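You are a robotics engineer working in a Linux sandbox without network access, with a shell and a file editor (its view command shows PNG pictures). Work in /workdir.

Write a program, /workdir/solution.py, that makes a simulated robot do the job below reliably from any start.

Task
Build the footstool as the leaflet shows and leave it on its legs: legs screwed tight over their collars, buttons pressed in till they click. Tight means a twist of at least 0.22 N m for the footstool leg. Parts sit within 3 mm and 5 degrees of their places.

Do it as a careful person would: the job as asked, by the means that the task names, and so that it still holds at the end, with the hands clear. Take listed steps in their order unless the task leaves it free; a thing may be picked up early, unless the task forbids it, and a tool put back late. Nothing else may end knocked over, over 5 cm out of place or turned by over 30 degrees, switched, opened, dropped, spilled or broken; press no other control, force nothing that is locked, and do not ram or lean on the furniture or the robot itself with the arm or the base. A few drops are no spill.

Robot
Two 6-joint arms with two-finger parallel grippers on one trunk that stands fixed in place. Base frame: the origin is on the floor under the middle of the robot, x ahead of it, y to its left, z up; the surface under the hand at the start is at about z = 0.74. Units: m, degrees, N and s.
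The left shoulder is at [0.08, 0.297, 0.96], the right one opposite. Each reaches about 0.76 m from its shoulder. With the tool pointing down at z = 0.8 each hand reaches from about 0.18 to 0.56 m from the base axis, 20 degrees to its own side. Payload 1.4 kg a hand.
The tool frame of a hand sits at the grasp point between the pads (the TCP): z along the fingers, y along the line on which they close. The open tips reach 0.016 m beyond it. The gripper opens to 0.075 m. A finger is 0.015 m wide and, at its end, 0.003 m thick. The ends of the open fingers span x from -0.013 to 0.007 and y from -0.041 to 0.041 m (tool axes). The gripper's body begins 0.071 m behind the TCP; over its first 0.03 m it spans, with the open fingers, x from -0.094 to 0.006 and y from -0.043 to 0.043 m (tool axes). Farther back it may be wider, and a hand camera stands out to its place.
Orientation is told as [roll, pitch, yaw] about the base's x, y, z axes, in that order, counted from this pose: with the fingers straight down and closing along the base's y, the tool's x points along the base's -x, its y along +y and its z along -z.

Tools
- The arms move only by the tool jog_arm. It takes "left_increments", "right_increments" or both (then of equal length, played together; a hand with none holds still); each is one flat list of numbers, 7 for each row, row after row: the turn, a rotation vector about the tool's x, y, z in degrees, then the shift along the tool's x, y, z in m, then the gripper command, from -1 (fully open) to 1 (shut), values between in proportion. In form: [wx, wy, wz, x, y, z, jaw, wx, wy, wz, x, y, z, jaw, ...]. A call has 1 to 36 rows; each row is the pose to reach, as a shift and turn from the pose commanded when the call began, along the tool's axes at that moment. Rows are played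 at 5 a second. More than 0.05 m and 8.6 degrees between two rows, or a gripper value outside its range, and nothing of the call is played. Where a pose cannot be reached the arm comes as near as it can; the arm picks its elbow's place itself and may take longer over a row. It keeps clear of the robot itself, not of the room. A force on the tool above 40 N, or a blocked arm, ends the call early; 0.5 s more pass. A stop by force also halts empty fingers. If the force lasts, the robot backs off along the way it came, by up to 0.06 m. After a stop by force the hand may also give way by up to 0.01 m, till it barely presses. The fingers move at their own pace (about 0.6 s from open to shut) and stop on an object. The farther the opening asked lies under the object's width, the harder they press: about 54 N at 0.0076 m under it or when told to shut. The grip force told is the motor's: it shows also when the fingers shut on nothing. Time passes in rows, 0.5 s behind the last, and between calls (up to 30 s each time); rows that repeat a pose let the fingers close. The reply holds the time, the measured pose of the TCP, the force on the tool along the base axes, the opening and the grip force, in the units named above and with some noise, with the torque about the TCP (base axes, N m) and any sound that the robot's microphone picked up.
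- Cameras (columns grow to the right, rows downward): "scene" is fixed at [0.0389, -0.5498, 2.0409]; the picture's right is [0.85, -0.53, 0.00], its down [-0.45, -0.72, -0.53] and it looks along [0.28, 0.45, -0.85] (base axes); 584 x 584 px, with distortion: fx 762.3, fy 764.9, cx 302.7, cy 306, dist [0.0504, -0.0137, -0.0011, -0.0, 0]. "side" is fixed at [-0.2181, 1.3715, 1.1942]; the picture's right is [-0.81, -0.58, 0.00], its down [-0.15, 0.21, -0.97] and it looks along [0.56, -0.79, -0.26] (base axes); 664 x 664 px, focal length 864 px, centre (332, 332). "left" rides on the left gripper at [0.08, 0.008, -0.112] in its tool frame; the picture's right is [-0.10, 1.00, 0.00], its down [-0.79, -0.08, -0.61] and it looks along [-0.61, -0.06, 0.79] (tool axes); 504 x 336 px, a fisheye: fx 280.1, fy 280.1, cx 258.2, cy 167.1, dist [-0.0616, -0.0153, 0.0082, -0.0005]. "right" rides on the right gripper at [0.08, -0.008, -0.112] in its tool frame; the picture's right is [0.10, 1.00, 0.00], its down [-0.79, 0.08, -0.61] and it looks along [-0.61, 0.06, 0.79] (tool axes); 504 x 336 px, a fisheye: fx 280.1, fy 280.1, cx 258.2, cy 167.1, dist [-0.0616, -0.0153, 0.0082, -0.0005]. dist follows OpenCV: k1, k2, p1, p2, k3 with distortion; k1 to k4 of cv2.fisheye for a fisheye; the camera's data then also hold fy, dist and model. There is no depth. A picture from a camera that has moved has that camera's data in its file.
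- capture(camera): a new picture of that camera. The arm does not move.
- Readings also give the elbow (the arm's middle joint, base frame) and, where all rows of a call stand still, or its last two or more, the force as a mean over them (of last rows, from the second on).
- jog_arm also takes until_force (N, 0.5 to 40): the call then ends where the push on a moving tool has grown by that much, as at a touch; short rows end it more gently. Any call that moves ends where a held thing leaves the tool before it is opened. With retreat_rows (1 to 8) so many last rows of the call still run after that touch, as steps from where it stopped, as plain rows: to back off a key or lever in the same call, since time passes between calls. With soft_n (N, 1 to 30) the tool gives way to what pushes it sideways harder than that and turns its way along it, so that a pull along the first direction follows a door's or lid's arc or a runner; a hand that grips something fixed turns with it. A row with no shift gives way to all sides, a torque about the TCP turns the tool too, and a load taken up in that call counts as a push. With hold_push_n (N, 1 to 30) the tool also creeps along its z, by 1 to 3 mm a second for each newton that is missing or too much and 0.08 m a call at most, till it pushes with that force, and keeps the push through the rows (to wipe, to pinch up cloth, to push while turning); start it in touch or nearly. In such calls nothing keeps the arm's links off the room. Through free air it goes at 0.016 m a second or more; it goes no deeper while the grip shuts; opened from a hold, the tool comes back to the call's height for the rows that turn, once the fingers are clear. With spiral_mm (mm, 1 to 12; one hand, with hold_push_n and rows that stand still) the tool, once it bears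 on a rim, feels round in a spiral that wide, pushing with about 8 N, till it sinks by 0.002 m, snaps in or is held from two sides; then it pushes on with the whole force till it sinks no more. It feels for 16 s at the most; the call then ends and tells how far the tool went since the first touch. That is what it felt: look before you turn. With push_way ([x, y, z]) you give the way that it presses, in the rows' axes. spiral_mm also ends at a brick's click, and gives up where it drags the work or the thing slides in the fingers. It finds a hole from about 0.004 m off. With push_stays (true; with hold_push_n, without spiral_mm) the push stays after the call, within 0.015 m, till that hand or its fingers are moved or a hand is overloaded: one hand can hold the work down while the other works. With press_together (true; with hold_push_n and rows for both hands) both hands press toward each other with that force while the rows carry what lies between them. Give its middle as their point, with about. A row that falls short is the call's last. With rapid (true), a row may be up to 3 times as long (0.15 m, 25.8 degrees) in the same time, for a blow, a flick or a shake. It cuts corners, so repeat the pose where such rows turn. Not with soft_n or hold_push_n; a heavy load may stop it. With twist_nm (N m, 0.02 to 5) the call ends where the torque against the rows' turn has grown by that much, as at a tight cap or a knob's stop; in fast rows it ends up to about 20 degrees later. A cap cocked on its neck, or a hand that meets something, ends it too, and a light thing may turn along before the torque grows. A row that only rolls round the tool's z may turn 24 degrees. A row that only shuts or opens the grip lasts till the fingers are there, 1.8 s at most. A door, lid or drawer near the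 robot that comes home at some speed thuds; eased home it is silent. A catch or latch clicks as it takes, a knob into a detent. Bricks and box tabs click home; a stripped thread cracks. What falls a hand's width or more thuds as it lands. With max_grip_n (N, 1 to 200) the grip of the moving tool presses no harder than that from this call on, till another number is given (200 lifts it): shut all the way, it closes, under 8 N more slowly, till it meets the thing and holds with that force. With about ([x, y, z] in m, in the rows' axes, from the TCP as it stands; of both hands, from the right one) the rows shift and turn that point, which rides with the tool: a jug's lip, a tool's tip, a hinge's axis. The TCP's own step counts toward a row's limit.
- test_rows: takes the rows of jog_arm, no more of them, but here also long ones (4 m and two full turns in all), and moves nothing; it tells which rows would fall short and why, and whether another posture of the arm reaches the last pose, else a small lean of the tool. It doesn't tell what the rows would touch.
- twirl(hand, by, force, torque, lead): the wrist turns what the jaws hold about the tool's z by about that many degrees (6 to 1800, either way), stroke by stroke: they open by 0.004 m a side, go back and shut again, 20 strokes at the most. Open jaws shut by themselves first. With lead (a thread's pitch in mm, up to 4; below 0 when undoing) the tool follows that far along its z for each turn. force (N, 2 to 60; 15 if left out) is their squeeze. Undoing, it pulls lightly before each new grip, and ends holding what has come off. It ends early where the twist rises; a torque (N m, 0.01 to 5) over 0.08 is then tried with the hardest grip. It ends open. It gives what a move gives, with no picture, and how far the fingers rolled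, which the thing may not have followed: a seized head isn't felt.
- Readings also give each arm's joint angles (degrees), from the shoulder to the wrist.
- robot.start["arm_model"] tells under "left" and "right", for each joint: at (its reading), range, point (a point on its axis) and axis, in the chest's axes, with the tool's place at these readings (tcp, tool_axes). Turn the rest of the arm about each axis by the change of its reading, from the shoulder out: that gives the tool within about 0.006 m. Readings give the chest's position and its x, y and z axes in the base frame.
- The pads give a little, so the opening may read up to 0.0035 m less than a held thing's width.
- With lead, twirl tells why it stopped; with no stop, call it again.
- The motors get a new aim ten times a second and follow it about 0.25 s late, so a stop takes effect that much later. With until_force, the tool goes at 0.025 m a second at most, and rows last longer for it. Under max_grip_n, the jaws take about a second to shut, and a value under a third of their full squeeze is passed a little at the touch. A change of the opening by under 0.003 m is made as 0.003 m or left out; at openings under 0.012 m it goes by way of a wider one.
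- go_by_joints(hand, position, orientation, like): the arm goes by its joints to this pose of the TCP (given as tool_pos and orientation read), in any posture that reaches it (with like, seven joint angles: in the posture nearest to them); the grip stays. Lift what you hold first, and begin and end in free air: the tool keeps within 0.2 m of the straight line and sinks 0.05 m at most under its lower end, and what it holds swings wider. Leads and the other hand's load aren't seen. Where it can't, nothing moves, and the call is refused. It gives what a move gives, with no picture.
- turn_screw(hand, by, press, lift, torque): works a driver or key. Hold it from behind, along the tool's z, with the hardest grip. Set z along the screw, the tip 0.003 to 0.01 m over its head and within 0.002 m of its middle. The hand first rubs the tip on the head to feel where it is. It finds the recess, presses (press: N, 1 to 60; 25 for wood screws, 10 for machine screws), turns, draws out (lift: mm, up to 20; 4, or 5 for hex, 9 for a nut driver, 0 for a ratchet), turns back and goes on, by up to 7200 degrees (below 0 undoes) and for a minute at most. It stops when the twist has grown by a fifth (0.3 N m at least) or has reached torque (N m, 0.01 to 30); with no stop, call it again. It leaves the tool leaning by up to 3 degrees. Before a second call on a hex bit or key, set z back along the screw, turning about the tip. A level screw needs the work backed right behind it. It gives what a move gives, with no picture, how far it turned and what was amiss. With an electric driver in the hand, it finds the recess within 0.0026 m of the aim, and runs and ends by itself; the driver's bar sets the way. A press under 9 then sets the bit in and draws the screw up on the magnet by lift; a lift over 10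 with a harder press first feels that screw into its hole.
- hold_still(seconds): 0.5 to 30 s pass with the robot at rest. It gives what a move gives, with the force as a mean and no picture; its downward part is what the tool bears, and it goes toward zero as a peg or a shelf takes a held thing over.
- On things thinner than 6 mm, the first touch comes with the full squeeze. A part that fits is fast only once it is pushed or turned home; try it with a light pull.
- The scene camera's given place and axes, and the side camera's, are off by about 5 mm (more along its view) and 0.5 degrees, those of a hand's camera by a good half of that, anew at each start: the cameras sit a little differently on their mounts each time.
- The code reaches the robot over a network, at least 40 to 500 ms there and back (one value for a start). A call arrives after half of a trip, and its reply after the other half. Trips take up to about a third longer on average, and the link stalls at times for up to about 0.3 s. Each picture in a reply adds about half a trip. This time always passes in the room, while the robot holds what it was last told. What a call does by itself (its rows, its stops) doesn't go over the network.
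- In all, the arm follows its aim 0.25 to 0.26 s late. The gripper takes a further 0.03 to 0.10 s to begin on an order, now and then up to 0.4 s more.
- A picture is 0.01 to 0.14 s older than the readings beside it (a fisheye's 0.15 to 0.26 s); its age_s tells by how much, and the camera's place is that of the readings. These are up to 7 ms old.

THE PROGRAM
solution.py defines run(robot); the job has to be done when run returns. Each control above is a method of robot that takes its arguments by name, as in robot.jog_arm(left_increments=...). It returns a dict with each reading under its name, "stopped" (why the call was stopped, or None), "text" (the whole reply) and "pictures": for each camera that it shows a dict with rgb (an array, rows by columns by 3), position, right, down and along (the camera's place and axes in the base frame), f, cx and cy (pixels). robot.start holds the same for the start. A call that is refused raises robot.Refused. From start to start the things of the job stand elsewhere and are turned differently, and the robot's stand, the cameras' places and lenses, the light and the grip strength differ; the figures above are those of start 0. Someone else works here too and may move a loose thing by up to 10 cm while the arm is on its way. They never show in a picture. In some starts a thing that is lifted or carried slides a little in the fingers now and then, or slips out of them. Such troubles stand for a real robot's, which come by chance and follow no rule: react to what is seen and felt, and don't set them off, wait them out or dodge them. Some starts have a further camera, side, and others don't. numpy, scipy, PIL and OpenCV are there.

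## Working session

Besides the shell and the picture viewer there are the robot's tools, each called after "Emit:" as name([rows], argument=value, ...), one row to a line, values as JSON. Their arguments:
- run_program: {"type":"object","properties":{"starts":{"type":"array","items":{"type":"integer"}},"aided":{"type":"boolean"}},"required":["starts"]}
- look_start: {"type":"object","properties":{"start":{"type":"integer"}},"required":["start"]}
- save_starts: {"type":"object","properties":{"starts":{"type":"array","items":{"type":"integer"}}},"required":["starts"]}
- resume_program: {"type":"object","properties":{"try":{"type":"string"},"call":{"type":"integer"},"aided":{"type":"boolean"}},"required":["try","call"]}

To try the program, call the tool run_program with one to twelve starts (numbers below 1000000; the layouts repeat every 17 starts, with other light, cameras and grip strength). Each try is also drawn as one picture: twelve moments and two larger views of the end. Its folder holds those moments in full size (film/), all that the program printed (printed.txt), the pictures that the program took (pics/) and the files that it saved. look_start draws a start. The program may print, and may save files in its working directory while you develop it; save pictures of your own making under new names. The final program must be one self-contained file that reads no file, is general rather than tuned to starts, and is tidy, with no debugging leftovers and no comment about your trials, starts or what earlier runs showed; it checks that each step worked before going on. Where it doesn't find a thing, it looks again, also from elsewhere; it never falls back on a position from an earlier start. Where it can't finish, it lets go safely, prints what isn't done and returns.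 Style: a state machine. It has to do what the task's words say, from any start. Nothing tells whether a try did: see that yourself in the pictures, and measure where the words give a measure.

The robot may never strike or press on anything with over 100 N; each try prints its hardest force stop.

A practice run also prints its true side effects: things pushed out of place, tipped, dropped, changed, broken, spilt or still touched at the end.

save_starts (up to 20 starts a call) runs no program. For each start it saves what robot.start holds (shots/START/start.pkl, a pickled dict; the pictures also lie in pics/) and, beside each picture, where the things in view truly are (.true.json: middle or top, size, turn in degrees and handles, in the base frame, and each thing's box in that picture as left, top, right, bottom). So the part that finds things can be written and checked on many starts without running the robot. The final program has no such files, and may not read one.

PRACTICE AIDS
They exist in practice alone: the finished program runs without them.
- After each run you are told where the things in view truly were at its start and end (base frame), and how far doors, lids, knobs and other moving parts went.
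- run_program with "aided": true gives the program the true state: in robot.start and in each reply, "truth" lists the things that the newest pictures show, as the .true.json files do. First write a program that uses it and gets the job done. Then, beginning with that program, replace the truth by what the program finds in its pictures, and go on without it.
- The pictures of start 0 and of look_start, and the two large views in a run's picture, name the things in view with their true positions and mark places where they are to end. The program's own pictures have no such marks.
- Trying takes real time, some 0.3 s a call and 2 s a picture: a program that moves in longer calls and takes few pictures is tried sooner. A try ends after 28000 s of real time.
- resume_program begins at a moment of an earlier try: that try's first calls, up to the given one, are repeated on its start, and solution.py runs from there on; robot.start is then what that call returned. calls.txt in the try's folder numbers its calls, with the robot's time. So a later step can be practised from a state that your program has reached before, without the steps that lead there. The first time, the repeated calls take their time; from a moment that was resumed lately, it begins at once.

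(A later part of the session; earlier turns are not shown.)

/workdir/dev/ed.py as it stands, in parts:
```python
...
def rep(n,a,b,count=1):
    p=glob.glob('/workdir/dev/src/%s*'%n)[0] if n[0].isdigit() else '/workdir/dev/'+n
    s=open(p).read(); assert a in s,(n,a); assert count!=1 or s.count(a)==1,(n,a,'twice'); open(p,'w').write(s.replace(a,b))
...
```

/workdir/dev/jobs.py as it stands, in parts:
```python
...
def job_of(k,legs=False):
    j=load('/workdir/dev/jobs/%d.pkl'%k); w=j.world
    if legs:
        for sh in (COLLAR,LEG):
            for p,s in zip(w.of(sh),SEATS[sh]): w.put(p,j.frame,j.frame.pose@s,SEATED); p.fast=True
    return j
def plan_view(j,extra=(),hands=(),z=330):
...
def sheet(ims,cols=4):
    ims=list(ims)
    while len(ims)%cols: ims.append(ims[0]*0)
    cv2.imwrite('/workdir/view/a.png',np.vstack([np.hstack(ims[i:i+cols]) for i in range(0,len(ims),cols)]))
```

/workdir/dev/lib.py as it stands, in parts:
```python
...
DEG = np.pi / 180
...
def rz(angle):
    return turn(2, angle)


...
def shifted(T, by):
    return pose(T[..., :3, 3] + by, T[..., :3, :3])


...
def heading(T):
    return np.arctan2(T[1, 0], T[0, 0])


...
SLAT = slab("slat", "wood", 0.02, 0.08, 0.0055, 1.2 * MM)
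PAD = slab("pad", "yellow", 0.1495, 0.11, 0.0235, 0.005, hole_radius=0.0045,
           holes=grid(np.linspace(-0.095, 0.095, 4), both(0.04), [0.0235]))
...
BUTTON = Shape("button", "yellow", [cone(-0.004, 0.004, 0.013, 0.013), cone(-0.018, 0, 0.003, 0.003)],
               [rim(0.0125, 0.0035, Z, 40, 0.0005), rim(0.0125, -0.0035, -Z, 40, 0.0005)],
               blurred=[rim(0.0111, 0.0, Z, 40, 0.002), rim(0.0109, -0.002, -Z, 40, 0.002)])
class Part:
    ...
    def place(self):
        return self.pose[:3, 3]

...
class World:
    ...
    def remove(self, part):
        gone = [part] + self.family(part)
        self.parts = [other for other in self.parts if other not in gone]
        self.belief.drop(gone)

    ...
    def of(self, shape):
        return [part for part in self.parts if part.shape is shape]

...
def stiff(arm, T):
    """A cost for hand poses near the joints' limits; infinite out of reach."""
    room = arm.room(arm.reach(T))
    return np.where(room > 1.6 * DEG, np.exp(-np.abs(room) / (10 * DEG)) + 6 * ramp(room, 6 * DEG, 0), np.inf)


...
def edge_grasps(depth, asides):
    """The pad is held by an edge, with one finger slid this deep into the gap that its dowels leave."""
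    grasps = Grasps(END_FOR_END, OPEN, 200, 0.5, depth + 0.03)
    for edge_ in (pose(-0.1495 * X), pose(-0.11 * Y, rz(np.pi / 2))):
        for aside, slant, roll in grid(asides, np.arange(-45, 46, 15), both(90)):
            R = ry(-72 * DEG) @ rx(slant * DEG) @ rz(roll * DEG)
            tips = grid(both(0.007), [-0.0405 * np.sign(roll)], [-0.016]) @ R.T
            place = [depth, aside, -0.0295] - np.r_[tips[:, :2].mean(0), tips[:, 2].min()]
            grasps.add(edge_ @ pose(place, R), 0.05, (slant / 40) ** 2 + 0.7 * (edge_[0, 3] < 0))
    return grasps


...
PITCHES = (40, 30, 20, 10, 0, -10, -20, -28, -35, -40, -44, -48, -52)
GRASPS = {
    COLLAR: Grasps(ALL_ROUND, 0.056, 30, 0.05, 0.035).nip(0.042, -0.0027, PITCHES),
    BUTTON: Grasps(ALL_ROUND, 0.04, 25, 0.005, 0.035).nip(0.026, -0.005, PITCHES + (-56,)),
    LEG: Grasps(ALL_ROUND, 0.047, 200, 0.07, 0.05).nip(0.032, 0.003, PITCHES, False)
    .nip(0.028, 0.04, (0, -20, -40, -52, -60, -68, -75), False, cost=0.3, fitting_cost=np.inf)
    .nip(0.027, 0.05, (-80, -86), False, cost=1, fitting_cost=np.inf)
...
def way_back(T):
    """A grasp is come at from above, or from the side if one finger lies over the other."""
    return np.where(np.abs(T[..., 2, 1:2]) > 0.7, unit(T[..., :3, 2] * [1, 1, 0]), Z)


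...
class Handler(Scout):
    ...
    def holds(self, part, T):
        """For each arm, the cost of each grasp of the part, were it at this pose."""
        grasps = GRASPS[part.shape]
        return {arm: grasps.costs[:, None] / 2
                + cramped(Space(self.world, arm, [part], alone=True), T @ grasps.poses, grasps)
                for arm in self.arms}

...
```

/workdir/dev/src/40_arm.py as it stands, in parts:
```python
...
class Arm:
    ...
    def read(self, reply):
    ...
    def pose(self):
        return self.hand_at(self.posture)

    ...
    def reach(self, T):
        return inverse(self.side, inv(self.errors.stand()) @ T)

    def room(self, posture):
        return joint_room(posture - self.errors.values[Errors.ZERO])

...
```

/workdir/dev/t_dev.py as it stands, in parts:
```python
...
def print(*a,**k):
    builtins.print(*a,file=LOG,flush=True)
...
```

```bash
cd /workdir/dev; cat src/65_screw.py src/90_job.py t_dev.py jobs.py cfg.py build.sh ed.py
```

```text
# ---------------------------------------------------------------- screwing a leg on

class Screwing:
    """Turns a leg down its bolt in strokes, slowly and by feel near the thread's end, then tightens it."""

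    OPENING, GRIP, FREE_TURN, TIGHT = 0.044, 30, 1330 * DEG, 0.34

    def __init__(self, handler, leg):
        self.handler, self.world, self.leg = handler, handler.world, leg
        options = []
        yaws = np.arange(-180, 181, 5) * DEG
        for self.arm in handler.arms:
            space = Space(self.world, self.arm, [leg], alone=True)
            for self.pitch in np.array([10, 0, -10, -18, -26, -34, -42, -50, -58]) * DEG:
                postures = self.arm.reach(self.hand(yaws))
                free = (space.room(postures, self.OPENING) > 0.012) & (self.arm.room(postures) > 7 * DEG)
                for run in np.split(np.arange(len(yaws)), np.flatnonzero(~free)):
                    run = yaws[run[free[run]]]
                    if len(run) > 5:
                        merit = min(run[-1] - run[0], 200 * DEG) + self.pitch
                        options.append((merit, self.arm, self.pitch, run[-1], run[0]))
        if not options:
            raise Trouble(f"no hand can turn the {leg}")
        _, self.arm, self.pitch, self.first, self.last = max(options, key=lambda option: option[0])

    def hand(self, yaw):
        R = rz(yaw) @ ry(self.pitch)
        return pose(carry(self.leg.pose, 0.038 * Z) - R @ NIP, R)

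    def yaw(self):
        middle = (self.first + self.last) / 2
        return middle + heading(rz(-middle) @ self.arm.pose[:3, :3] @ ry(-self.pitch))

    def sweep(self, end, step=15 * DEG, **options):
        start = self.yaw()
        count = int(abs(end - start) / step) + 2
        steps = np.minimum(1, np.minimum(np.arange(count) + 1, np.arange(count)[::-1] + 0.7) / 2)
        postures = self.arm.reach(self.hand(start + (end - start) * np.cumsum(steps) / steps.sum()))
        if self.arm.room(postures).min() < 0:
            raise Trouble(f"the {self.leg} has moved out of reach")
        self.arm.follow(postures, rapid=step > 7 * DEG, rest=1, **options)

    def shut(self, squeeze):
        self.arm.grip(0, max_grip_n=squeeze)
        if not 0.022 < self.arm.opening < 0.034:
            raise Trouble(f"the fingers missed the {self.leg}")

    def twist(self):
        arm = self.arm
        return (arm.torque + cross(arm.pose[:3, 3] - self.leg.place, arm.force))[2]

    def watch(self):
        self.world.doubt(self.leg.bearer, 2 * NUDGED)
        self.world.doubt(self.leg, np.eye(6)[2] * MM)
        if not self.handler.look(self.arm, self.leg.bearer, self.leg) and not self.handler.look(self.arm, self.leg):
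            raise Trouble(f"the {self.leg} is not seen on its bolt")

    def run(self):
        arm, leg, middle = self.arm, self.leg, (self.first + self.last) / 2
        print("screw", arm.side, self.pitch / DEG, self.first / DEG, self.last / DEG)  # DEV
        before = leg.bearer.pose  # DEV
        self.handler.travel(arm, Space(self.world, arm).way_off(self.hand(middle), 0.045, self.OPENING), self.OPENING)
        self.watch()
        arm.glide(self.hand(middle))
        while not leg.fast:
            if leg.turned > 2.2 * self.FREE_TURN:
                raise Trouble(f"the {leg} turns without getting tight")
            if self.stroke():
                self.tighten(middle + 10 * DEG)
        print("frame moved", gap(before, leg.bearer.pose) / U6)  # DEV
        self.handler.rise(arm, 0.045)

    def stroke(self):
        """Go back, grip, turn and let go. Tells whether the turn met resistance."""
        arm, leg = self.arm, self.leg
        self.sweep(self.first)
        arm.settle(self.hand(self.first), 4 * MM)
        m1 = arm.miss(self.hand(self.first)) / MM  # DEV
        self.shut(self.GRIP)
        free_end = max(self.last, self.first - self.FREE_TURN + leg.turned)
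        if free_end < self.first - 30 * DEG:
            self.sweep(free_end, free=False)
        if free_end > self.last + 15 * DEG:
            self.sweep(self.last, 5 * DEG, free=False, twist_nm=0.15)
        leg.turned += self.first - self.yaw()
        resisted, astray = arm.reply["stopped"] or self.twist() > 0.25, arm.miss(self.hand(self.yaw()))
        print("stroke %.0f twist %.2f" % (leg.turned / DEG, self.twist()), m1, astray / MM, arm.force, arm.opening)  # DEV
        arm.grip(self.OPENING)
        if norm(astray) > 6 * MM:
            self.watch()
        return resisted

    def tighten(self, yaw):
        """Turn on in small steps with the hardest grip, bearing down so that the frame stays."""
        arm = self.arm
        self.sweep(yaw + 4 * DEG)
        self.watch()
        arm.glide(self.hand(yaw))
        unloaded, twists = self.twist(), []
        self.shut(200)
        arm.burden_at = NIP
        while len(twists) < 8 and not self.leg.fast:
            yaw -= 3 * DEG
            arm.glide(self.hand(yaw), 0.004, burden=6 * Z, free=False)
            twists.append(self.twist() - unloaded)
            self.leg.fast = len(twists) > 2 and min(twists[-2:]) > self.TIGHT
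        arm.follow([arm.posture], burden=np.zeros(3), free=False, rest=0)
        arm.grip(self.OPENING)
        self.watch()
        print("tighten", round(unloaded, 2), np.array(twists), "leg height %.1f" % (self.leg.local[2, 3] / MM + 85.5))  # DEV


# ---------------------------------------------------------------- the job

SEATS = {COLLAR: pose(BOLTS - 0.004 * Z, rx(np.pi)),
         LEG: pose(BOLTS - 0.073 * Z, rx(np.pi)),
         SLAT: pose(grid(both(NOTCH_X), [0], [NOTCH_FLOOR + 0.0055])),
         PAD: pose([(FRAME_HALF + 0.0235) * Z]),
         BUTTON: pose(PAD.holes + 0.007 * Z)}
SEATED = np.r_[[0.6 * MM] * 3, [0.6 * DEG] * 3]


class Job(Handler):
    """The state machine. Each state does one step, checks it, and names the state that comes next."""

    PATIENCE = 8

    def run(self, state="survey"):
        setbacks = 0
        while state != "done":
            checkpoint(self, state)  # DEV
            try:
                if setbacks:
                    self.recover()
                if state != "survey":
                    self.take_stock()
                state, setbacks = getattr(self, "state_" + state)(), 0
            except (Trouble, self.arms[0].robot.Refused) as trouble:
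                print(f"{state}: {trouble}")
                setbacks += 1
                if setbacks > self.PATIENCE:
                    return

    @property
    def frame(self):
        return self.world.of(FRAME)[0]

    def loose(self, shape):
        """The parts of a shape that are still to be fitted; they are searched for if none is known."""
        if all(part.bearer for part in self.world.of(shape)):
            self.search(shape)
        parts = [part for part in self.world.of(shape) if part.bearer is None]
        if not parts:
            raise Trouble(f"no further {shape.name} is to be seen")
        return parts

    def fitted(self, shape):
        return [part for part in self.world.of(shape) if isinstance(part.bearer, Part)]

    def open_seat(self, shape, bearer):
        """The farthest seat for this shape that is still empty."""
        empty = [seat for seat in SEATS[shape]
                 if all(norm(part.local[:3, 3] - seat[:3, 3]) > 0.02 for part in self.fitted(shape))]
        return max(empty, default=None,
                   key=lambda seat: min(norm((bearer.pose @ seat)[:3, 3] - root) for root in ROOT.values()))

    def recover(self):
        """Empty the hands and draw them off."""
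        for arm in self.arms:
            part = arm.held
            if part and arm.opening < 0.012:
                arm.held, arm.burden = None, np.zeros(3)
                self.lose(part)
            elif part:
                part.mishaps += 1
                self.rise(arm, 0.02)
                for spot in self.free_spots(part, [arm]):
                    try:
                        self.best_turn(arm, spot)
                    except Trouble:
                        continue
                    self.put_down(arm, spot)
                    break
            if Space(self.world, arm).room(arm.posture[None], arm.opening)[0] < 0.015:
                arm.follow([arm.posture], burden=np.zeros(3), free=False, rest=0)
                arm.grip(max(arm.jaw, arm.opening + 0.01))
                self.rise(arm, 0.05)

    def take_stock(self):
        """Find again whatever has not been where it was expected."""
        for part in [part for part in self.world.parts if part.misses > 1 and part.bearer is None]:
            if part.shape is not FRAME:
                self.lose(part)
        if self.last_known:
            self.search(*KIT)

    def state_survey(self):
        self.survey()
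        self.loose(FRAME)
        return "collars"

    def state_collars(self):
        frame = self.frame
        seat = self.open_seat(COLLAR, frame)
        if seat is None:
            return "legs"
        collars = self.loose(COLLAR)
        for button in self.world.of(BUTTON):
            if any(norm((button.place - collar.place)[:2]) < 0.036 for collar in collars):
                if self.put_aside(button, [obstacle(cone(-1, 1, 0.22, 0.22, frame.place))]):
                    return "collars"
        arm = self.fetch(collars, frame.pose @ seat)
        self.release(arm, frame, self.insert(arm, frame, seat, 0.0195), SEATED)
        return "collars"

    def state_legs(self):
        frame = self.frame
        for leg in self.fitted(LEG):
            if not leg.fast:
                Screwing(self, leg).run()
                return "legs"
        seat = self.open_seat(LEG, frame)
        if seat is None:
            return "turn_over"
        arm = self.fetch(self.loose(LEG), frame.pose @ seat)
        self.release(arm, frame, self.insert(arm, frame, seat, 0.012, 4.5 * MM), SEATED)
        return "legs"

    def state_turn_over(self):
        return "done"


def run(robot):
    Job(robot).run()


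# ---- DEV helpers
import pickle, time, glob, builtins, traceback
np.set_printoptions(precision=2,suppress=True,linewidth=190)
U6=np.repeat([MM,DEG],3)
LOG=open('log.txt','w')
def print(*a,**k):
    builtins.print(*a,file=LOG,flush=True)
class Rec:
    def __init__(s,r,n=0): s.r=r; s.n=n; s.start=r.start; s.Refused=r.Refused; s.truth=r.start.get('truth'); s.t=r.start.get('time',0)
    def __getattr__(s,n):
        def f(**k):
            s.n+=1
            x=getattr(s.r,n)(**k); s.truth=x.get('truth',s.truth); s.t=x.get('time',s.t); return x
        return f
def dump(obj,path):
    names={id(v):k for k,v in globals().items() if (isinstance(v,type) and v.__module__==__name__) or isinstance(v,(Shape,np.ndarray))}
    class P(pickle.Pickler):
        def persistent_id(s,o): return 'ROBOT' if isinstance(o,Rec) else names.get(id(o))
    with open(path,'wb') as f: P(f,4).dump(obj)
def load(path,robot=None):
    class U(pickle.Unpickler):
        def persistent_load(s,k): return robot if k=='ROBOT' else globals()[k]
    Part.turned=0.0
    return U(open(path,'rb')).load()
class Halt(Exception): pass
CFG=dict(until=None,limit=1e9)
def checkpoint(job,state):
    r=job.arms[0].robot; r.hold_still(seconds=.5); v=job.__dict__.pop('view',None)
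    dump((job,state),'state_%d_%.1f.pkl'%(r.n,r.t)); job.view=v
    print('=== %s call %d t %.0f cpu %.0f'%(state,r.n,r.t,time.process_time()))
    CFG['last']=(state,r.n,r.t)
    if state==CFG['until'] or time.time()-CFG['t0']>CFG['limit']: raise Halt
def keep_view(job,a):
    v=job.view; s,c=v.smooth,v.colours; v.smooth=v.colours=None
    dump(job,'look%03d.pkl'%a.robot.n); v.smooth,v.colours=s,c
    return a.pose
def revive(path):
    job=load(path); v=job.view; v.smooth=cv2.GaussianBlur(np.float32(v.rgb),(0,0),0.7)
    v.colours=colour_maps(np.log(v.smooth+4),np.median(v.arm.greys[-12:],0)); return job
def log_view(job,a,before):
    v=job.view; n=a.robot.n
    print(' see',n,a.side[0],gap(before,a.pose)[:3]/MM,' '.join('%s%s:%.2f/%.0f'%('' if t.ok else '!',p.shape.name.split()[-1][:3],t.match,getattr(t,'surprise',-1)) for p,t in v.traces.items() if not t.ok or t.surprise>25 or p is a.held))
    z=2; im=cv2.resize(np.clip(v.rgb*min(2.2,200/np.percentile(v.rgb,97)),0,255).astype(np.uint8),None,fx=z,fy=z,interpolation=cv2.INTER_CUBIC)
    for p,t in v.traces.items():
        if len(t.points):
            for u in v.project(carry(p.pose,t.points)): cv2.circle(im,tuple(np.round(((u+.5)*z-.5)*16).astype(int)),10,(0,255,0) if t.ok else (255,0,0),-1,cv2.LINE_AA,4)
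    cv2.imwrite('o%03d.jpg'%n,im[...,::-1],[cv2.IMWRITE_JPEG_QUALITY,90])
def begin(robot):
    CFG['t0']=time.time(); exec(open('/workdir/dev/cfg.py').read(),CFG)
    if not robot.start.get('time'): return Job(Rec(robot)),'survey'
    F=[f for r in CFG['runs'] for f in glob.glob('/workdir/runs/%s*/state_*.pkl'%r)]
    F=[f for f in F if abs(float(f[:-4].split('_')[-1])-robot.start['time'])<3]
    def off(f): return abs(float(f[:-4].split('_')[-1])-robot.start['time'])*.001+sum(norm(np.subtract(a.reply[a.side+'_tool_pos'],robot.start[a.side+'_tool_pos'])) for a in load(f)[0].arms)
    f=min(F,key=off); builtins.print('resumed',f,'%.4f'%off(f))
    return load(f,Rec(robot,int(f.split('_')[-2])))
def run(robot):
    job,state=begin(robot)
    try: globals().get('experiment',lambda j,s:j.run(s))(job,state)
    except Halt: pass
    except Exception: print(traceback.format_exc()); builtins.print(traceback.format_exc()[-600:])
    builtins.print('ended',CFG.get('last'),'t',job.arms[0].robot.t,'real %.0f cpu %.0f'%(time.time()-CFG['t0'],time.process_time()))
# post-survey jobs of all 17 layouts
import sys,os; sys.path.insert(0,'/workdir/dev')
os.chdir('/tmp')
exec(open('/workdir/dev/lib.py').read()); exec(open('/workdir/dev/t_dev.py').read()); print=builtins.print
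def job_of(k,legs=False):
    j=load('/workdir/dev/jobs/%d.pkl'%k); w=j.world
    if legs:
        for sh in (COLLAR,LEG):
            for p,s in zip(w.of(sh),SEATS[sh]): w.put(p,j.frame,j.frame.pose@s,SEATED); p.fast=True
    return j
def plan_view(j,extra=(),hands=(),z=330):
    im=np.full((int(.85*z),int(1.45*z),3),255,np.uint8)
    def px(P): return np.int32(np.c_[(.9-P[:,1])*z,(.88-P[:,0])*z])
    def body(sh,T,c,t=1):
        for s in sh.solids: cv2.polylines(im,[cv2.convexHull(px(carry(T,s.corners)))],True,c,t)
    cv2.polylines(im,[cv2.convexHull(px(j.world.table.corners))],True,(200,150,100))
    for sh,T in j.world.bodies()+j.world.fixtures: body(sh,T,(0,0,0) if sh not in (FRAME,LEG,COLLAR) else (170,170,170))
    for sh,T,c in extra: body(sh,T,c)
    for T,c in hands: cv2.arrowedLine(im,*map(tuple,px(carry(T,[.166*Z,0*Z]))),c,2,tipLength=.2); cv2.circle(im,tuple(px(carry(T,[[-.08,0,.112]]))[0]),3,c,-1)
    for r in ROOT.values(): cv2.circle(im,tuple(px(r[None])[0]),6,(0,0,0))
    return im
def sheet(ims,cols=4):
    ims=list(ims)
    while len(ims)%cols: ims.append(ims[0]*0)
    cv2.imwrite('/workdir/view/a.png',np.vstack([np.hstack(ims[i:i+cols]) for i in range(0,len(ims),cols)]))
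runs=['018']; until='turn_over'; limit=300
#!/bin/bash
cd /workdir/dev; cat src/*.py > lib.py; cat lib.py "$@" > ../solution.py; python -m pyflakes ../solution.py 2>/dev/null; cd ..; python -c "import solution"
import glob
def rep(n,a,b,count=1):
    p=glob.glob('/workdir/dev/src/%s*'%n)[0] if n[0].isdigit() else '/workdir/dev/'+n
    s=open(p).read(); assert a in s,(n,a); assert count!=1 or s.count(a)==1,(n,a,'twice'); open(p,'w').write(s.replace(a,b))
def cut(n,a,b,new):
    p=glob.glob('/workdir/dev/src/%s*'%n)[0] if n[0].isdigit() else '/workdir/dev/'+n
    s=open(p).read(); i=s.index(a); j=s.index(b,i+1) if b else len(s); open(p,'w').write(s[:i]+new+s[j:])
```

```bash
cd /workdir; cat dev/truth.py; ls runs | head -100; ls start0/pics
```

```text
import json,glob,numpy as np
def things(i):
    out=[]
    for f in glob.glob(f'/workdir/shots/{i}/pics/*.true.json'):
        for t in json.load(open(f))['things']:
            if not any(o['name']==t['name'] and np.allclose(o['centre'],t['centre'],atol=1e-3) for o in out): out.append(t)
    return out
if __name__=='__main__':
    keys=set();names=set()
    for i in range(17):
        T=things(i)
        print('--',i)
        for n in sorted(set(t['name'] for t in T)):
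            names.add(n)
            L=[t for t in T if t['name']==n]
            for t in L: keys|=set(t)
            if 'footstool' in n or 'collar' in n:
                print(' ',n.split()[-1],len(L),' '.join('(%d,%d%s%s%s)'%(t['centre'][0]*1e3,t['centre'][1]*1e3,(' y%d'%t['yaw']) if n.split()[-1] in('frame','pad','slat') else '',(' t%d'%t['tilt']) if t['tilt'] else '', (' z%.3f'%t['foot_top_z'][0]) if abs(t['foot_top_z'][0]-.74)>.0011 else '') for t in L))
    print(keys,names)
002_start0
004_start1
004_start4
004_start5
004_start9
005_start0
005_start10
005_start11
005_start12
005_start13
005_start14
005_start16
005_start2
005_start3
005_start6
005_start7
005_start8
006_start4
006_start9
007_start9
008_start9
009_start9
010_start9
011_start9
012_start9
013_start9
014_start9
015_start14
015_start3
015_start9
016_start9
017_start9
018_start1
018_start14
018_start15
018_start4
018_start5
018_start9
019_start14
000_left.json
000_left.png
000_right.json
000_right.png
000_scene.json
000_scene.png
000_side.json
000_side.png
```

View /workdir/start0/pics/000_scene.png

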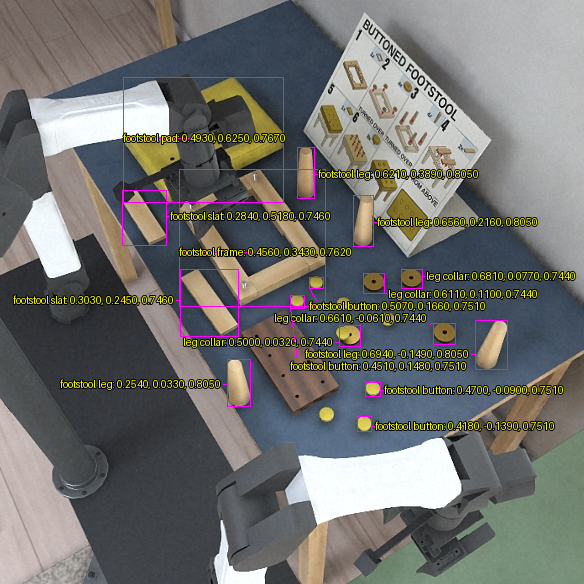

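View /workdir/start0/pics/000_side.png

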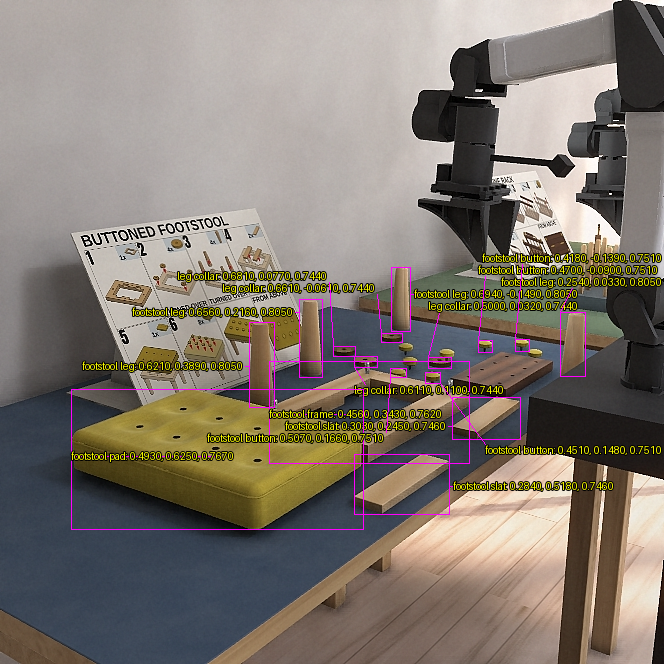

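```bash
cd /workdir/dev; ./build.sh t_dev.py; cat > tmp.py <<'E'
exec(open('/workdir/dev/jobs.py').read())
g=GRASPS[PAD]
print(g.poses.shape)
for k in (9,0,5):
    j=job_of(k,True); pad=j.world.of(PAD)[0]; arm=j.arms[1]
    T=(pad.pose@g.poses).reshape(-1,4,4)
    print(k,pad,heading(pad.pose)/DEG)
    for t in T:
        q=arm.reach(t); 
        if np.isfinite(q).all() and arm.room(q)>-15*DEG: print(t[:3,3],t[:3,2],q/DEG,arm.room(q)/DEG, arm.room(arm.reach(shifted(t,.047*way_back(t))))/DEG)
sheet([plan_view(job_of(k,True)) for k in range(17)])
E
python tmp.py
```

```text
(28, 2, 4, 4)
9 pad at [0.429, 0.586, 0.772] 28.96242655609823
[0.29 0.52 0.71] [-0.93  0.29  0.22] [ 75.08  69.28  17.91 -76.62 -76.4    2.02] 5.131541414470902 8.591771110714465
[0.29 0.52 0.71] [-0.96  0.04  0.26] [  69.72   75.18   60.74 -182.73  -65.91 -121.63] -11.713370108224366 -46.595377188381306
[0.29 0.52 0.71] [-0.96  0.04  0.26] [  76.04   67.39   42.76 -145.12  -70.07   45.62] 11.466682874828926 7.877963133364098
[0.29 0.51 0.71] [-0.93 -0.22  0.3 ] [  74.3    74.99   53.63 -184.89  -56.24   65.32] -13.024020696691135 -1.3671494456679631
[0.47 0.48 0.71] [-0.29 -0.93  0.22] [   2.59   73.28   14.57 -144.64   66.61  -46.82] 17.859196409120585 12.755796817020263
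[0.47 0.48 0.71] [-0.29 -0.93  0.22] [   7.12   76.57   31.57 -169.82   62.71  127.77] -11.681176152126813 -22.550927298844776
[0.48 0.48 0.71] [-0.04 -0.96  0.27] [  2.96  75.13  -9.15 -83.9   73.93 -10.1 ] 10.534490148220375 9.760991056279588
[0.36 0.68 0.71] [-0.95  0.25  0.22] [ 71.15  81.34 -24.83 -73.94 -75.99   4.89] 5.548690045721399 4.949721766410082
0 pad at [0.491, 0.625, 0.772] 1.731360211640514
[0.34 0.63 0.71] [-0.84  0.48  0.26] [ 70.07 101.3  -64.29  -7.05 -71.19 -21.93] -0.3107507884142202 -57.29577951308232
[0.34 0.62 0.71] [-0.93  0.23  0.29] [ 71.52  73.08  -2.25 -84.29 -71.38  18.97] 11.311546916329778 10.871856463732323
[0.33 0.62 0.71] [-0.95 -0.03  0.3 ] [  65.62   69.28   40.94 -162.74  -58.22 -123.31] -11.463433457394805 -23.825878262549896
[0.33 0.62 0.71] [-0.95 -0.03  0.3 ] [  71.5    68.91   21.33 -135.97  -62.68   48.89] 20.02117957380436 15.528272610272683
[0.34 0.62 0.71] [-0.91 -0.29  0.29] [  58.04   76.62   45.39 -188.92  -38.11 -109.95] -14.558991956632774 -20.22670803388591
[0.34 0.62 0.71] [-0.91 -0.29  0.29] [  69.38   70.83   33.79 -166.94  -48.36   63.38] 7.416895860934992 6.688956150214758
[0.34 0.61 0.71] [-0.81 -0.52  0.27] [  64.43   75.14   41.24 -187.82  -29.94   70.71] -13.46651652376109 -22.074115482212125
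[0.48 0.51 0.71] [-0.69 -0.69  0.22] [  11.09   76.61   26.26 -177.27   33.35  -68.98] -2.913731337737216 -10.523424133804163
[0.49 0.51 0.71] [-0.48 -0.84  0.27] [   7.32   74.12   17.47 -156.38   50.56  -61.51] 17.979735872671124 16.505341327201588
[0.49 0.51 0.71] [-0.48 -0.84  0.27] [  15.99   76.81   31.5  -176.74   42.6   113.49] -2.3848282988975735 -6.899458673760635
[0.49 0.51 0.71] [-0.23 -0.93  0.3 ] [   5.77   74.36    2.71 -124.02   64.09  -45.92] 19.21702592778536 15.234598388491607
[0.49 0.51 0.71] [-0.23 -0.93  0.3 ] [  10.18   71.24   25.52 -149.18   60.72  127.92] -13.77282575493732 -24.593290932736224
[0.49 0.51 0.71] [ 0.03 -0.95  0.31] [  5.95  83.88 -29.81 -66.32  71.78 -13.59] 11.523765551247221 9.334491767568144
5 pad at [0.355, 0.472, 0.772] -1.1900415335307448
[0.2  0.49 0.71] [-0.66  0.72  0.22] [ 89.51  75.92  11.55 -15.47 -41.27 115.76] -2.5697115566971247 -0.3406172957722997
[0.2  0.49 0.71] [-0.66  0.72  0.22] [ 79.52  85.03 -12.03  -4.5  -50.68 -59.39] -1.3905440496719688 -12.015482158854372
[0.2  0.48 0.71] [-0.81  0.52  0.27] [ 94.28  70.44  26.41 -33.12 -50.1  120.45] -7.25972370314061 -2.3308522871774016
[0.2  0.48 0.71] [-0.81  0.52  0.27] [ 85.2   75.9    5.75 -24.06 -58.03 -51.98] 18.17418716921996 7.005736966888264
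[0.2  0.48 0.71] [-0.91  0.28  0.3 ] [ 90.48  67.48  23.9  -49.34 -64.82 -39.87] 18.461793856912408 25.163412217784238
[0.2  0.48 0.71] [-0.95  0.02  0.31] [ 95.08  61.07  43.8  -87.41 -69.97 -18.62] 13.311706397117545 19.116984645776046
[0.2  0.47 0.71] [-0.92 -0.24  0.3 ] [  98.39   66.61   62.77 -147.6   -70.62   14.03] 12.65934337499461 13.657931329754721
[0.34 0.36 0.71] [-0.52 -0.81  0.27] [ -22.83   64.61   48.32 -142.47   71.54  -22.63] 11.17440670750866 8.754978314018318
[0.35 0.36 0.71] [-0.28 -0.91  0.3 ] [-20.73  63.63  25.77 -76.58  71.98  17.17] 10.738034156062763 14.355371729222057
[0.35 0.36 0.71] [-0.02 -0.95  0.31] [-17.28  73.79   0.87 -33.44  65.89  42.7 ] 16.828143826127114 12.510206217326965
[0.36 0.36 0.71] [ 0.24 -0.92  0.3 ] [-13.03  85.25 -22.81  -5.58  57.71  55.25] -0.3031613884903037 -13.050279266843832
[0.36 0.36 0.71] [ 0.24 -0.92  0.3 ] [ -20.15   75.45    4.65  -18.12   51.58 -118.49] -5.678157640039894 -1.2939269608806427
[0.36 0.36 0.71] [ 0.48 -0.83  0.27] [ -16.52   83.25  -13.99    0.72   41.4  -113.67] -6.609081275739356 -17.973160477377192
[0.35 0.58 0.71] [-0.69  0.69  0.22] [ 69.68  90.84 -31.06   0.31 -62.17 104.71] -6.196050215034119 -20.275618856220966
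```

View /workdir/view/a.png

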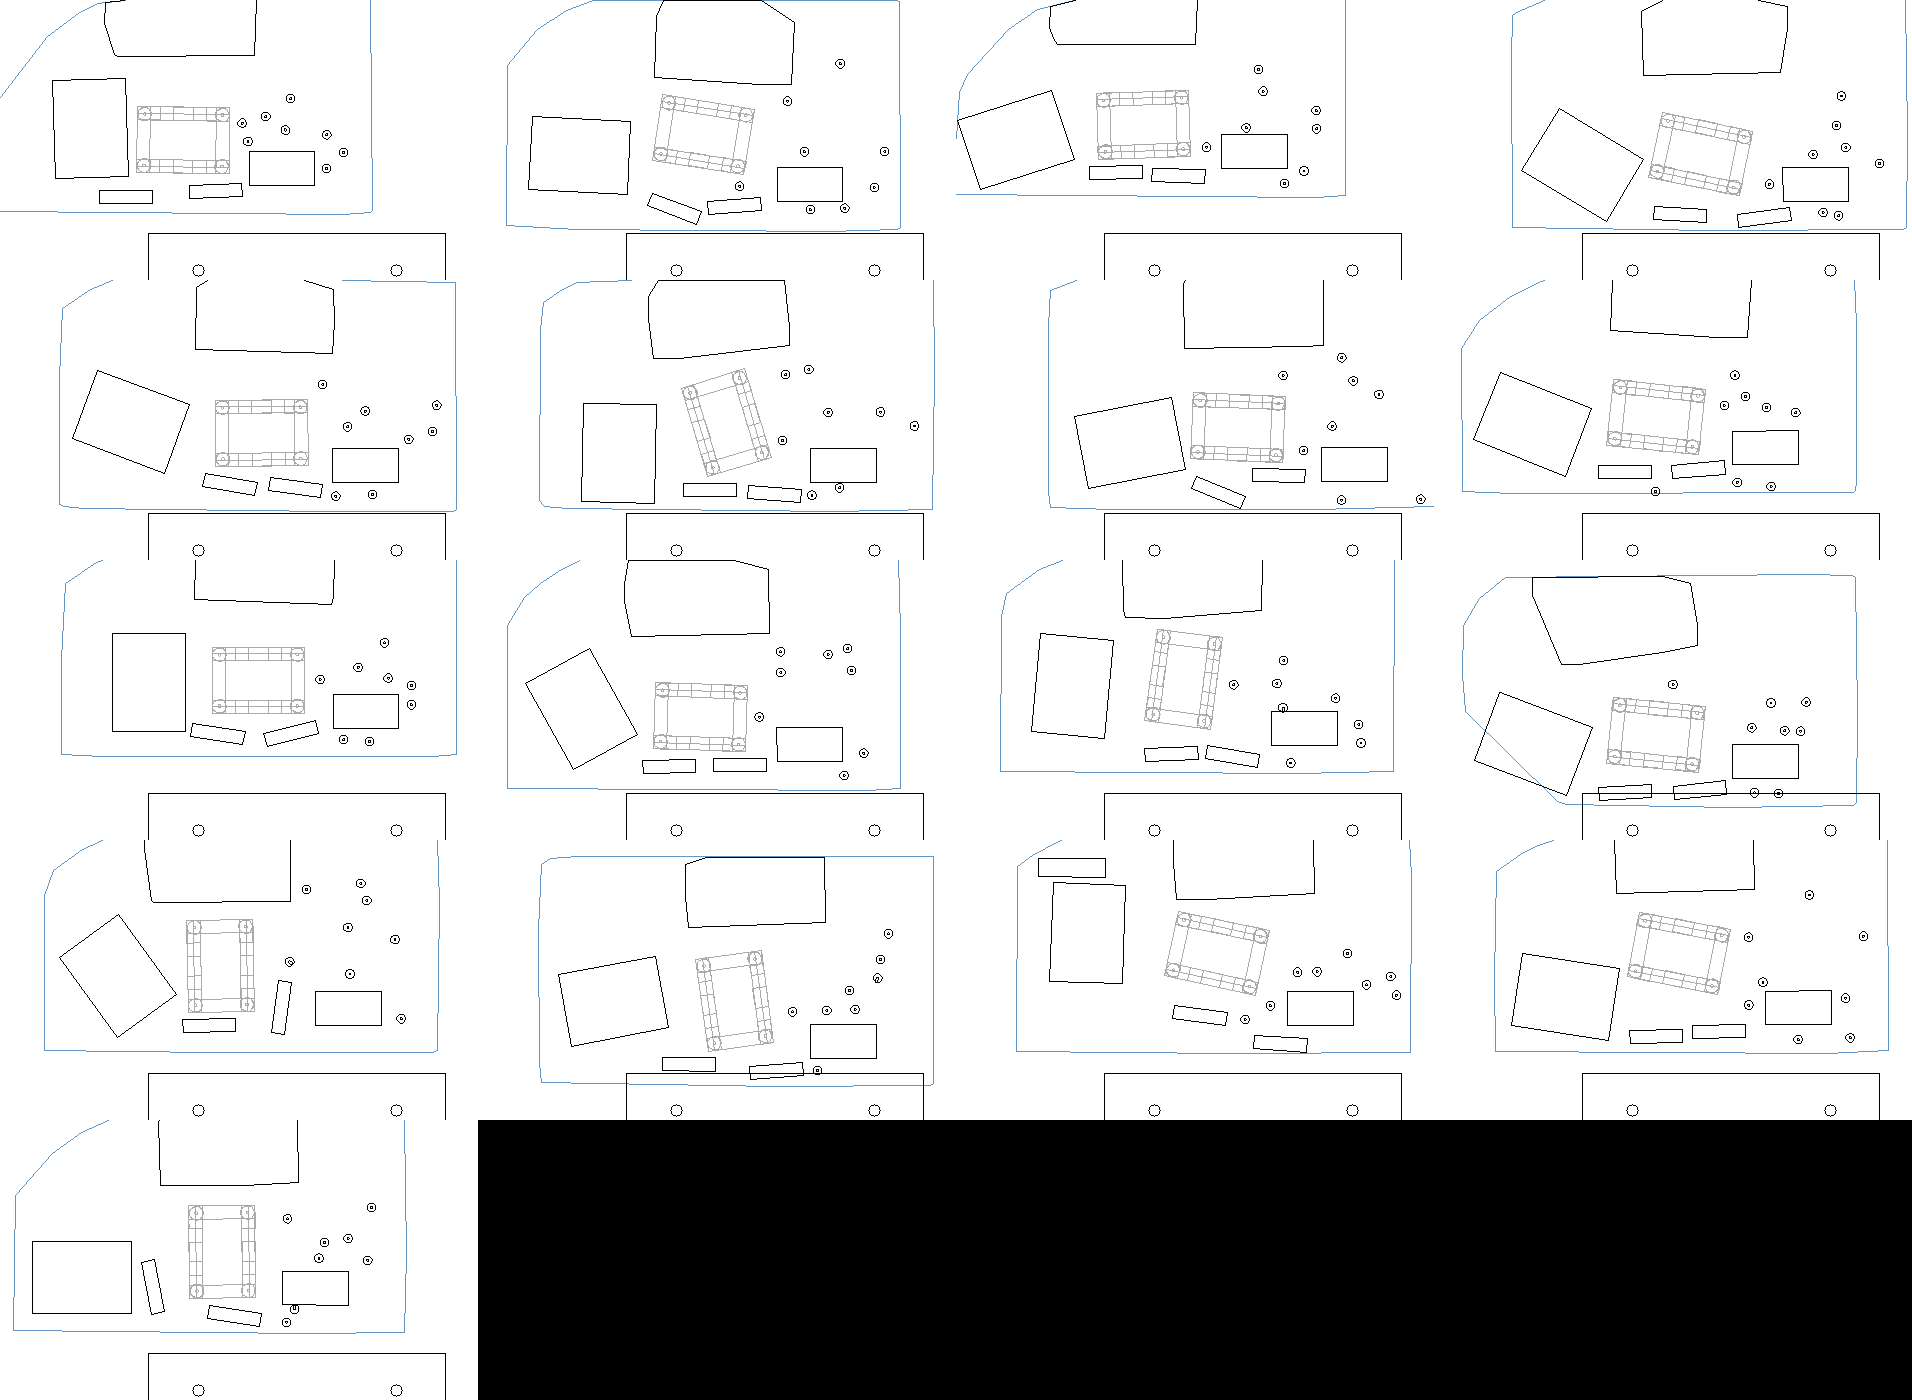

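```bash
cd /workdir/dev; python - <<'E'
from ed import *
rep('60','[-0.0405 * np.sign(roll)]','[0.0405 * np.sign(roll)]')
E
./build.sh t_dev.py; cat > tmp.py <<'E'
exec(open('/workdir/dev/jobs.py').read())
g=GRASPS[PAD]
lab=[(e,s,r) for e in 'SL' for s in range(-45,46,15) for r in (-90,90)]
for k in range(17):
    j=job_of(k,True); pad=j.world.of(PAD)[0]; arm=j.arms[1]
    for p in j.world.of(SLAT)+[j.frame]: j.world.remove(p)
    t=time.time(); c=j.holds(pad,pad.pose)[arm]
    o=np.argsort(c,axis=None)[:8]
    print(k,pad.place[:2],'%.0f'%(heading(pad.pose)/DEG),'%.2fs'%(time.time()-t),' '.join('%s%d/%d/%d:%.1f'%(*lab[i//2],i%2,c.flat[i]) for i in o if np.isfinite(c.flat[i])))
# feasibility map at goal
arm=j.arms[1]
print('goal: rows r of pad centre; cols grasps; best over yaw')
print('     '+' '.join('%s%3d%s'%(e,s,'+' if r>0 else '-') for e,s,r in lab))
for r in np.arange(.3,.66,.03):
    T=pose([.06+r,.3,.74+.138+.025+.0235],rz(np.arange(0,360,5)*DEG))[:,None]@g.poses[:,0]
    c=stiff(arm,T)+stiff(arm,shifted(T,.05*way_back(T)))+stiff(arm,shifted(T,.03*Z))
    print('%.2f'%r,' '.join('%5.1f'%v for v in c.min(0)))
g=GRASPS[BUTTON]
print('button'); print('    ',' '.join('%5d'%p for p in PITCHES))
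for r in np.arange(.24,.72,.03):
    T=pose([.06+r,.3,.957])@g.poses
    c=stiff(arm,T)+stiff(arm,shifted(T,.035*Z))
    print('%.2f'%r,' '.join('%5.1f'%v for v in c.min(1)))
E
python tmp.py
```

```text
0 [0.49 0.62] 2 0.00s L-15/-90/0:0.4 L-30/-90/0:0.5 S0/90/0:0.6 L0/-90/0:0.6 S15/90/0:0.8 S-15/90/0:4.3
1 [0.41 0.59] 87 0.00s L0/90/1:0.5 S-15/-90/0:0.9 S0/-90/0:1.0 L-15/90/1:1.5 L15/90/1:2.4 S-30/-90/0:5.1
2 [0.46 0.72] 108 0.00s L0/90/1:0.1 L15/90/1:0.6 S-30/-90/0:0.8 S-15/-90/0:0.9 L-15/90/1:0.9 S-45/-90/0:3.9 L0/-90/1:5.6
3 [0.38 0.45] 59 0.00s L0/90/1:0.5
4 [0.45 0.5 ] 70 0.00s L0/90/1:0.6 S-15/-90/0:0.8 S0/-90/0:0.9 L-15/90/1:2.8 S15/-90/0:4.1
5 [0.36 0.47] -1 0.00s L0/-90/0:0.5 L-15/-90/0:0.7
6 [0.39 0.37] 101 0.00s S-45/-90/0:5.3 S45/90/1:7.0
7 [0.44 0.6 ] 68 0.00s L30/90/1:0.5 S0/-90/0:0.6 L15/90/1:0.6 L0/90/1:0.8 S15/-90/0:3.0 S-15/-90/0:6.6
8 [0.51 0.45] 0 0.00s L-15/-90/0:0.6 L-30/-90/0:0.7 S-15/90/0:4.3 L-45/-90/0:11.0
9 [0.43 0.59] 29 0.00s L-30/-90/0:1.0 L-45/-90/0:4.1 L45/90/1:6.7
10 [0.5  0.55] 175 0.00s L-15/-90/1:0.5 L-30/-90/1:0.6 S0/90/1:0.7 L0/-90/1:0.7 S15/90/1:1.1 S-15/90/1:3.5
11 [0.32 0.6 ] 69 0.00s L15/90/1:0.7 L30/90/1:0.8
12 [0.47 0.54] 36 0.00s L30/90/1:1.1 L-45/-90/0:3.8 L45/90/1:3.9
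13 [0.39 0.49] 101 0.00s S-15/-90/0:1.1 S-30/-90/0:1.4 S-45/-90/0:4.7
14 [0.6 0.5] -2 0.00s L-30/-90/0:0.5 L-15/-90/0:0.6 S0/90/0:0.7 S-15/90/0:3.4 L-45/-90/0:4.0
15 [0.4 0.5] 81 0.00s S0/-90/0:0.9 S-15/-90/0:1.1 S-30/-90/0:1.1 L-15/90/1:1.7
16 [0.4  0.65] 90 0.00s L15/90/1:0.2 L0/90/1:0.4 S-15/-90/0:0.7 S0/-90/0:1.0 L-15/90/1:3.2 S-30/-90/0:7.4
goal: rows r of pad centre; cols grasps; best over yaw
     S-45- S-45+ S-30- S-30+ S-15- S-15+ S  0- S  0+ S 15- S 15+ S 30- S 30+ S 45- S 45+ L-45- L-45+ L-30- L-30+ L-15- L-15+ L  0- L  0+ L 15- L 15+ L 30- L 30+ L 45- L 45+
0.30   1.5   3.1   1.1   2.8   1.0   1.5   1.1   1.0   1.4   0.9   2.2   1.0   4.5   1.2   1.3   1.3   1.0   1.0   0.9   0.8   0.9   0.8   1.0   0.8   1.1   0.9   1.5   1.0
0.33   1.1   1.4   1.0   1.1   0.9   0.8   0.9   0.7   1.0   0.8   1.1   0.9   1.7   0.9   0.9   1.3   0.8   0.9   0.8   0.8   0.8   0.7   0.9   0.7   1.1   0.8   1.5   0.8
0.36   0.8   1.3   0.8   1.0   0.9   0.8   0.8   0.8   0.9   0.7   1.2   0.7   1.8   0.7   0.6   1.1   0.6   0.8   0.7   0.7   0.7   0.6   0.8   0.6   1.0   0.6   1.6   0.6
0.39   0.5   1.2   0.6   0.9   0.7   0.7   0.7   0.6   0.8   0.5   1.1   0.6   1.7   0.5   0.4   0.9   0.4   0.7   0.5   0.6   0.5   0.5   0.6   0.4   0.8   0.4   1.0   0.4
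0.42   0.4   1.0   0.4   0.7   0.5   0.6   0.5   0.5   0.6   0.4   0.9   0.4   1.1   0.3   0.3   0.6   0.3   0.5   0.3   0.4   0.4   0.3   0.4   0.3   0.6   0.3   0.7   0.2
0.45   0.3   0.8   0.3   0.5   0.4   0.4   0.4   0.4   0.5   0.3   0.6   0.3   0.8   0.2   0.2   0.4   0.2   0.4   0.2   0.3   0.3   0.2   0.3   0.2   0.4   0.2   0.5   0.2
0.48   0.2   0.5   0.2   0.4   0.3   0.3   0.3   0.3   0.4   0.2   0.4   0.2   0.5   0.1   0.1   0.3   0.2   0.2   0.2   0.2   0.2   0.2   0.2   0.1   0.2   0.1   0.3   0.1
0.51   0.1   0.3   0.1   0.3   0.2   0.2   0.2   0.2   0.3   0.2   0.3   0.1   0.4   0.1   0.1   0.2   0.1   0.1   0.1   0.1   0.1   0.1   0.1   0.1   0.2   0.1   0.3   0.1
0.54   0.1   0.2   0.1   0.2   0.1   0.2   0.1   0.1   0.2   0.1   0.2   0.1   0.3   0.1   0.1   0.2   0.1   0.1   0.1   0.1   0.1   0.1   0.1   0.1   0.2   0.1   0.3   0.1
0.57   0.1   0.2   0.1   0.1   0.1   0.1   0.1   0.1   0.1   0.1   0.2   0.1   0.3   0.1   0.1   0.2   0.1   0.1   0.1   0.1   0.1   0.1   0.1   0.1   0.2   0.1   0.2   0.1
0.60   0.1   0.2   0.1   0.1   0.1   0.1   0.1   0.1   0.1   0.1   0.2   0.1   0.2   0.1   0.1   0.2   0.1   0.1   0.1   0.1   0.1   0.1   0.1   0.1   0.2   0.1   0.2   0.1
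0.63   0.1   0.2   0.1   0.1   0.1   0.1   0.1   0.1   0.1   0.1   0.2   0.1   0.2   0.1   0.1   0.2   0.1   0.1   0.1   0.1   0.1   0.1   0.1   0.1   0.2   0.1   0.2   0.1
0.66   0.1   0.2   0.1   0.1   0.1   0.1   0.1   0.1   0.1   0.1   0.2   0.1   0.2   0.1   0.1   0.2   0.1   0.2   0.1   0.1   0.1   0.1   0.2   0.1   0.2   0.1   0.2   0.1
button
        40    30    20    10     0   -10   -20   -28   -35   -40   -44   -48   -52
0.24   0.4   0.5   0.6   1.8   5.4   0.5   0.2   0.1   0.1   0.1   0.1   0.1   0.1   0.1
0.27   0.3   0.4   0.6   1.0   5.4   0.5   0.2   0.1   0.0   0.0   0.0   0.1   0.1   0.1
0.30   0.3   0.4   0.6   1.0   inf   0.5   0.2   0.1   0.0   0.0   0.0   0.0   0.0   0.1
0.33   0.3   0.5   0.7   2.2   inf   0.6   0.2   0.1   0.1   0.0   0.0   0.0   0.0   0.1
0.36   0.5   0.6   0.9   4.2   inf   0.9   0.2   0.1   0.1   0.1   0.0   0.0   0.0   0.0
0.39   0.6   0.7   1.0   6.0   inf   5.3   0.3   0.1   0.1   0.1   0.1   0.0   0.0   0.0
0.42   0.7   0.9   1.1   inf   inf   inf   0.4   0.2   0.1   0.1   0.1   0.1   0.0   0.0
0.45   0.8   1.0   3.3   inf   inf   inf   0.6   0.3   0.2   0.1   0.1   0.1   0.1   0.1
0.48   1.0   1.1   inf   inf   inf   inf   inf   0.5   0.3   0.2   0.1   0.1   0.1   0.1
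0.51   1.3   5.6   inf   inf   inf   inf   inf   2.0   0.4   0.3   0.2   0.1   0.1   0.1
0.54   3.7   inf   inf   inf   inf   inf   inf   inf   0.8   0.4   0.3   0.2   0.2   0.1
0.57   inf   inf   inf   inf   inf   inf   inf   inf   inf   1.3   0.5   0.4   0.3   0.2
0.60   inf   inf   inf   inf   inf   inf   inf   inf   inf   inf   inf   0.7   0.4   0.3
0.63   inf   inf   inf   inf   inf   inf   inf   inf   inf   inf   inf   inf   1.3   0.6
0.66   inf   inf   inf   inf   inf   inf   inf   inf   inf   inf   inf   inf   inf   inf
0.69   inf   inf   inf   inf   inf   inf   inf   inf   inf   inf   inf   inf   inf   inf
```

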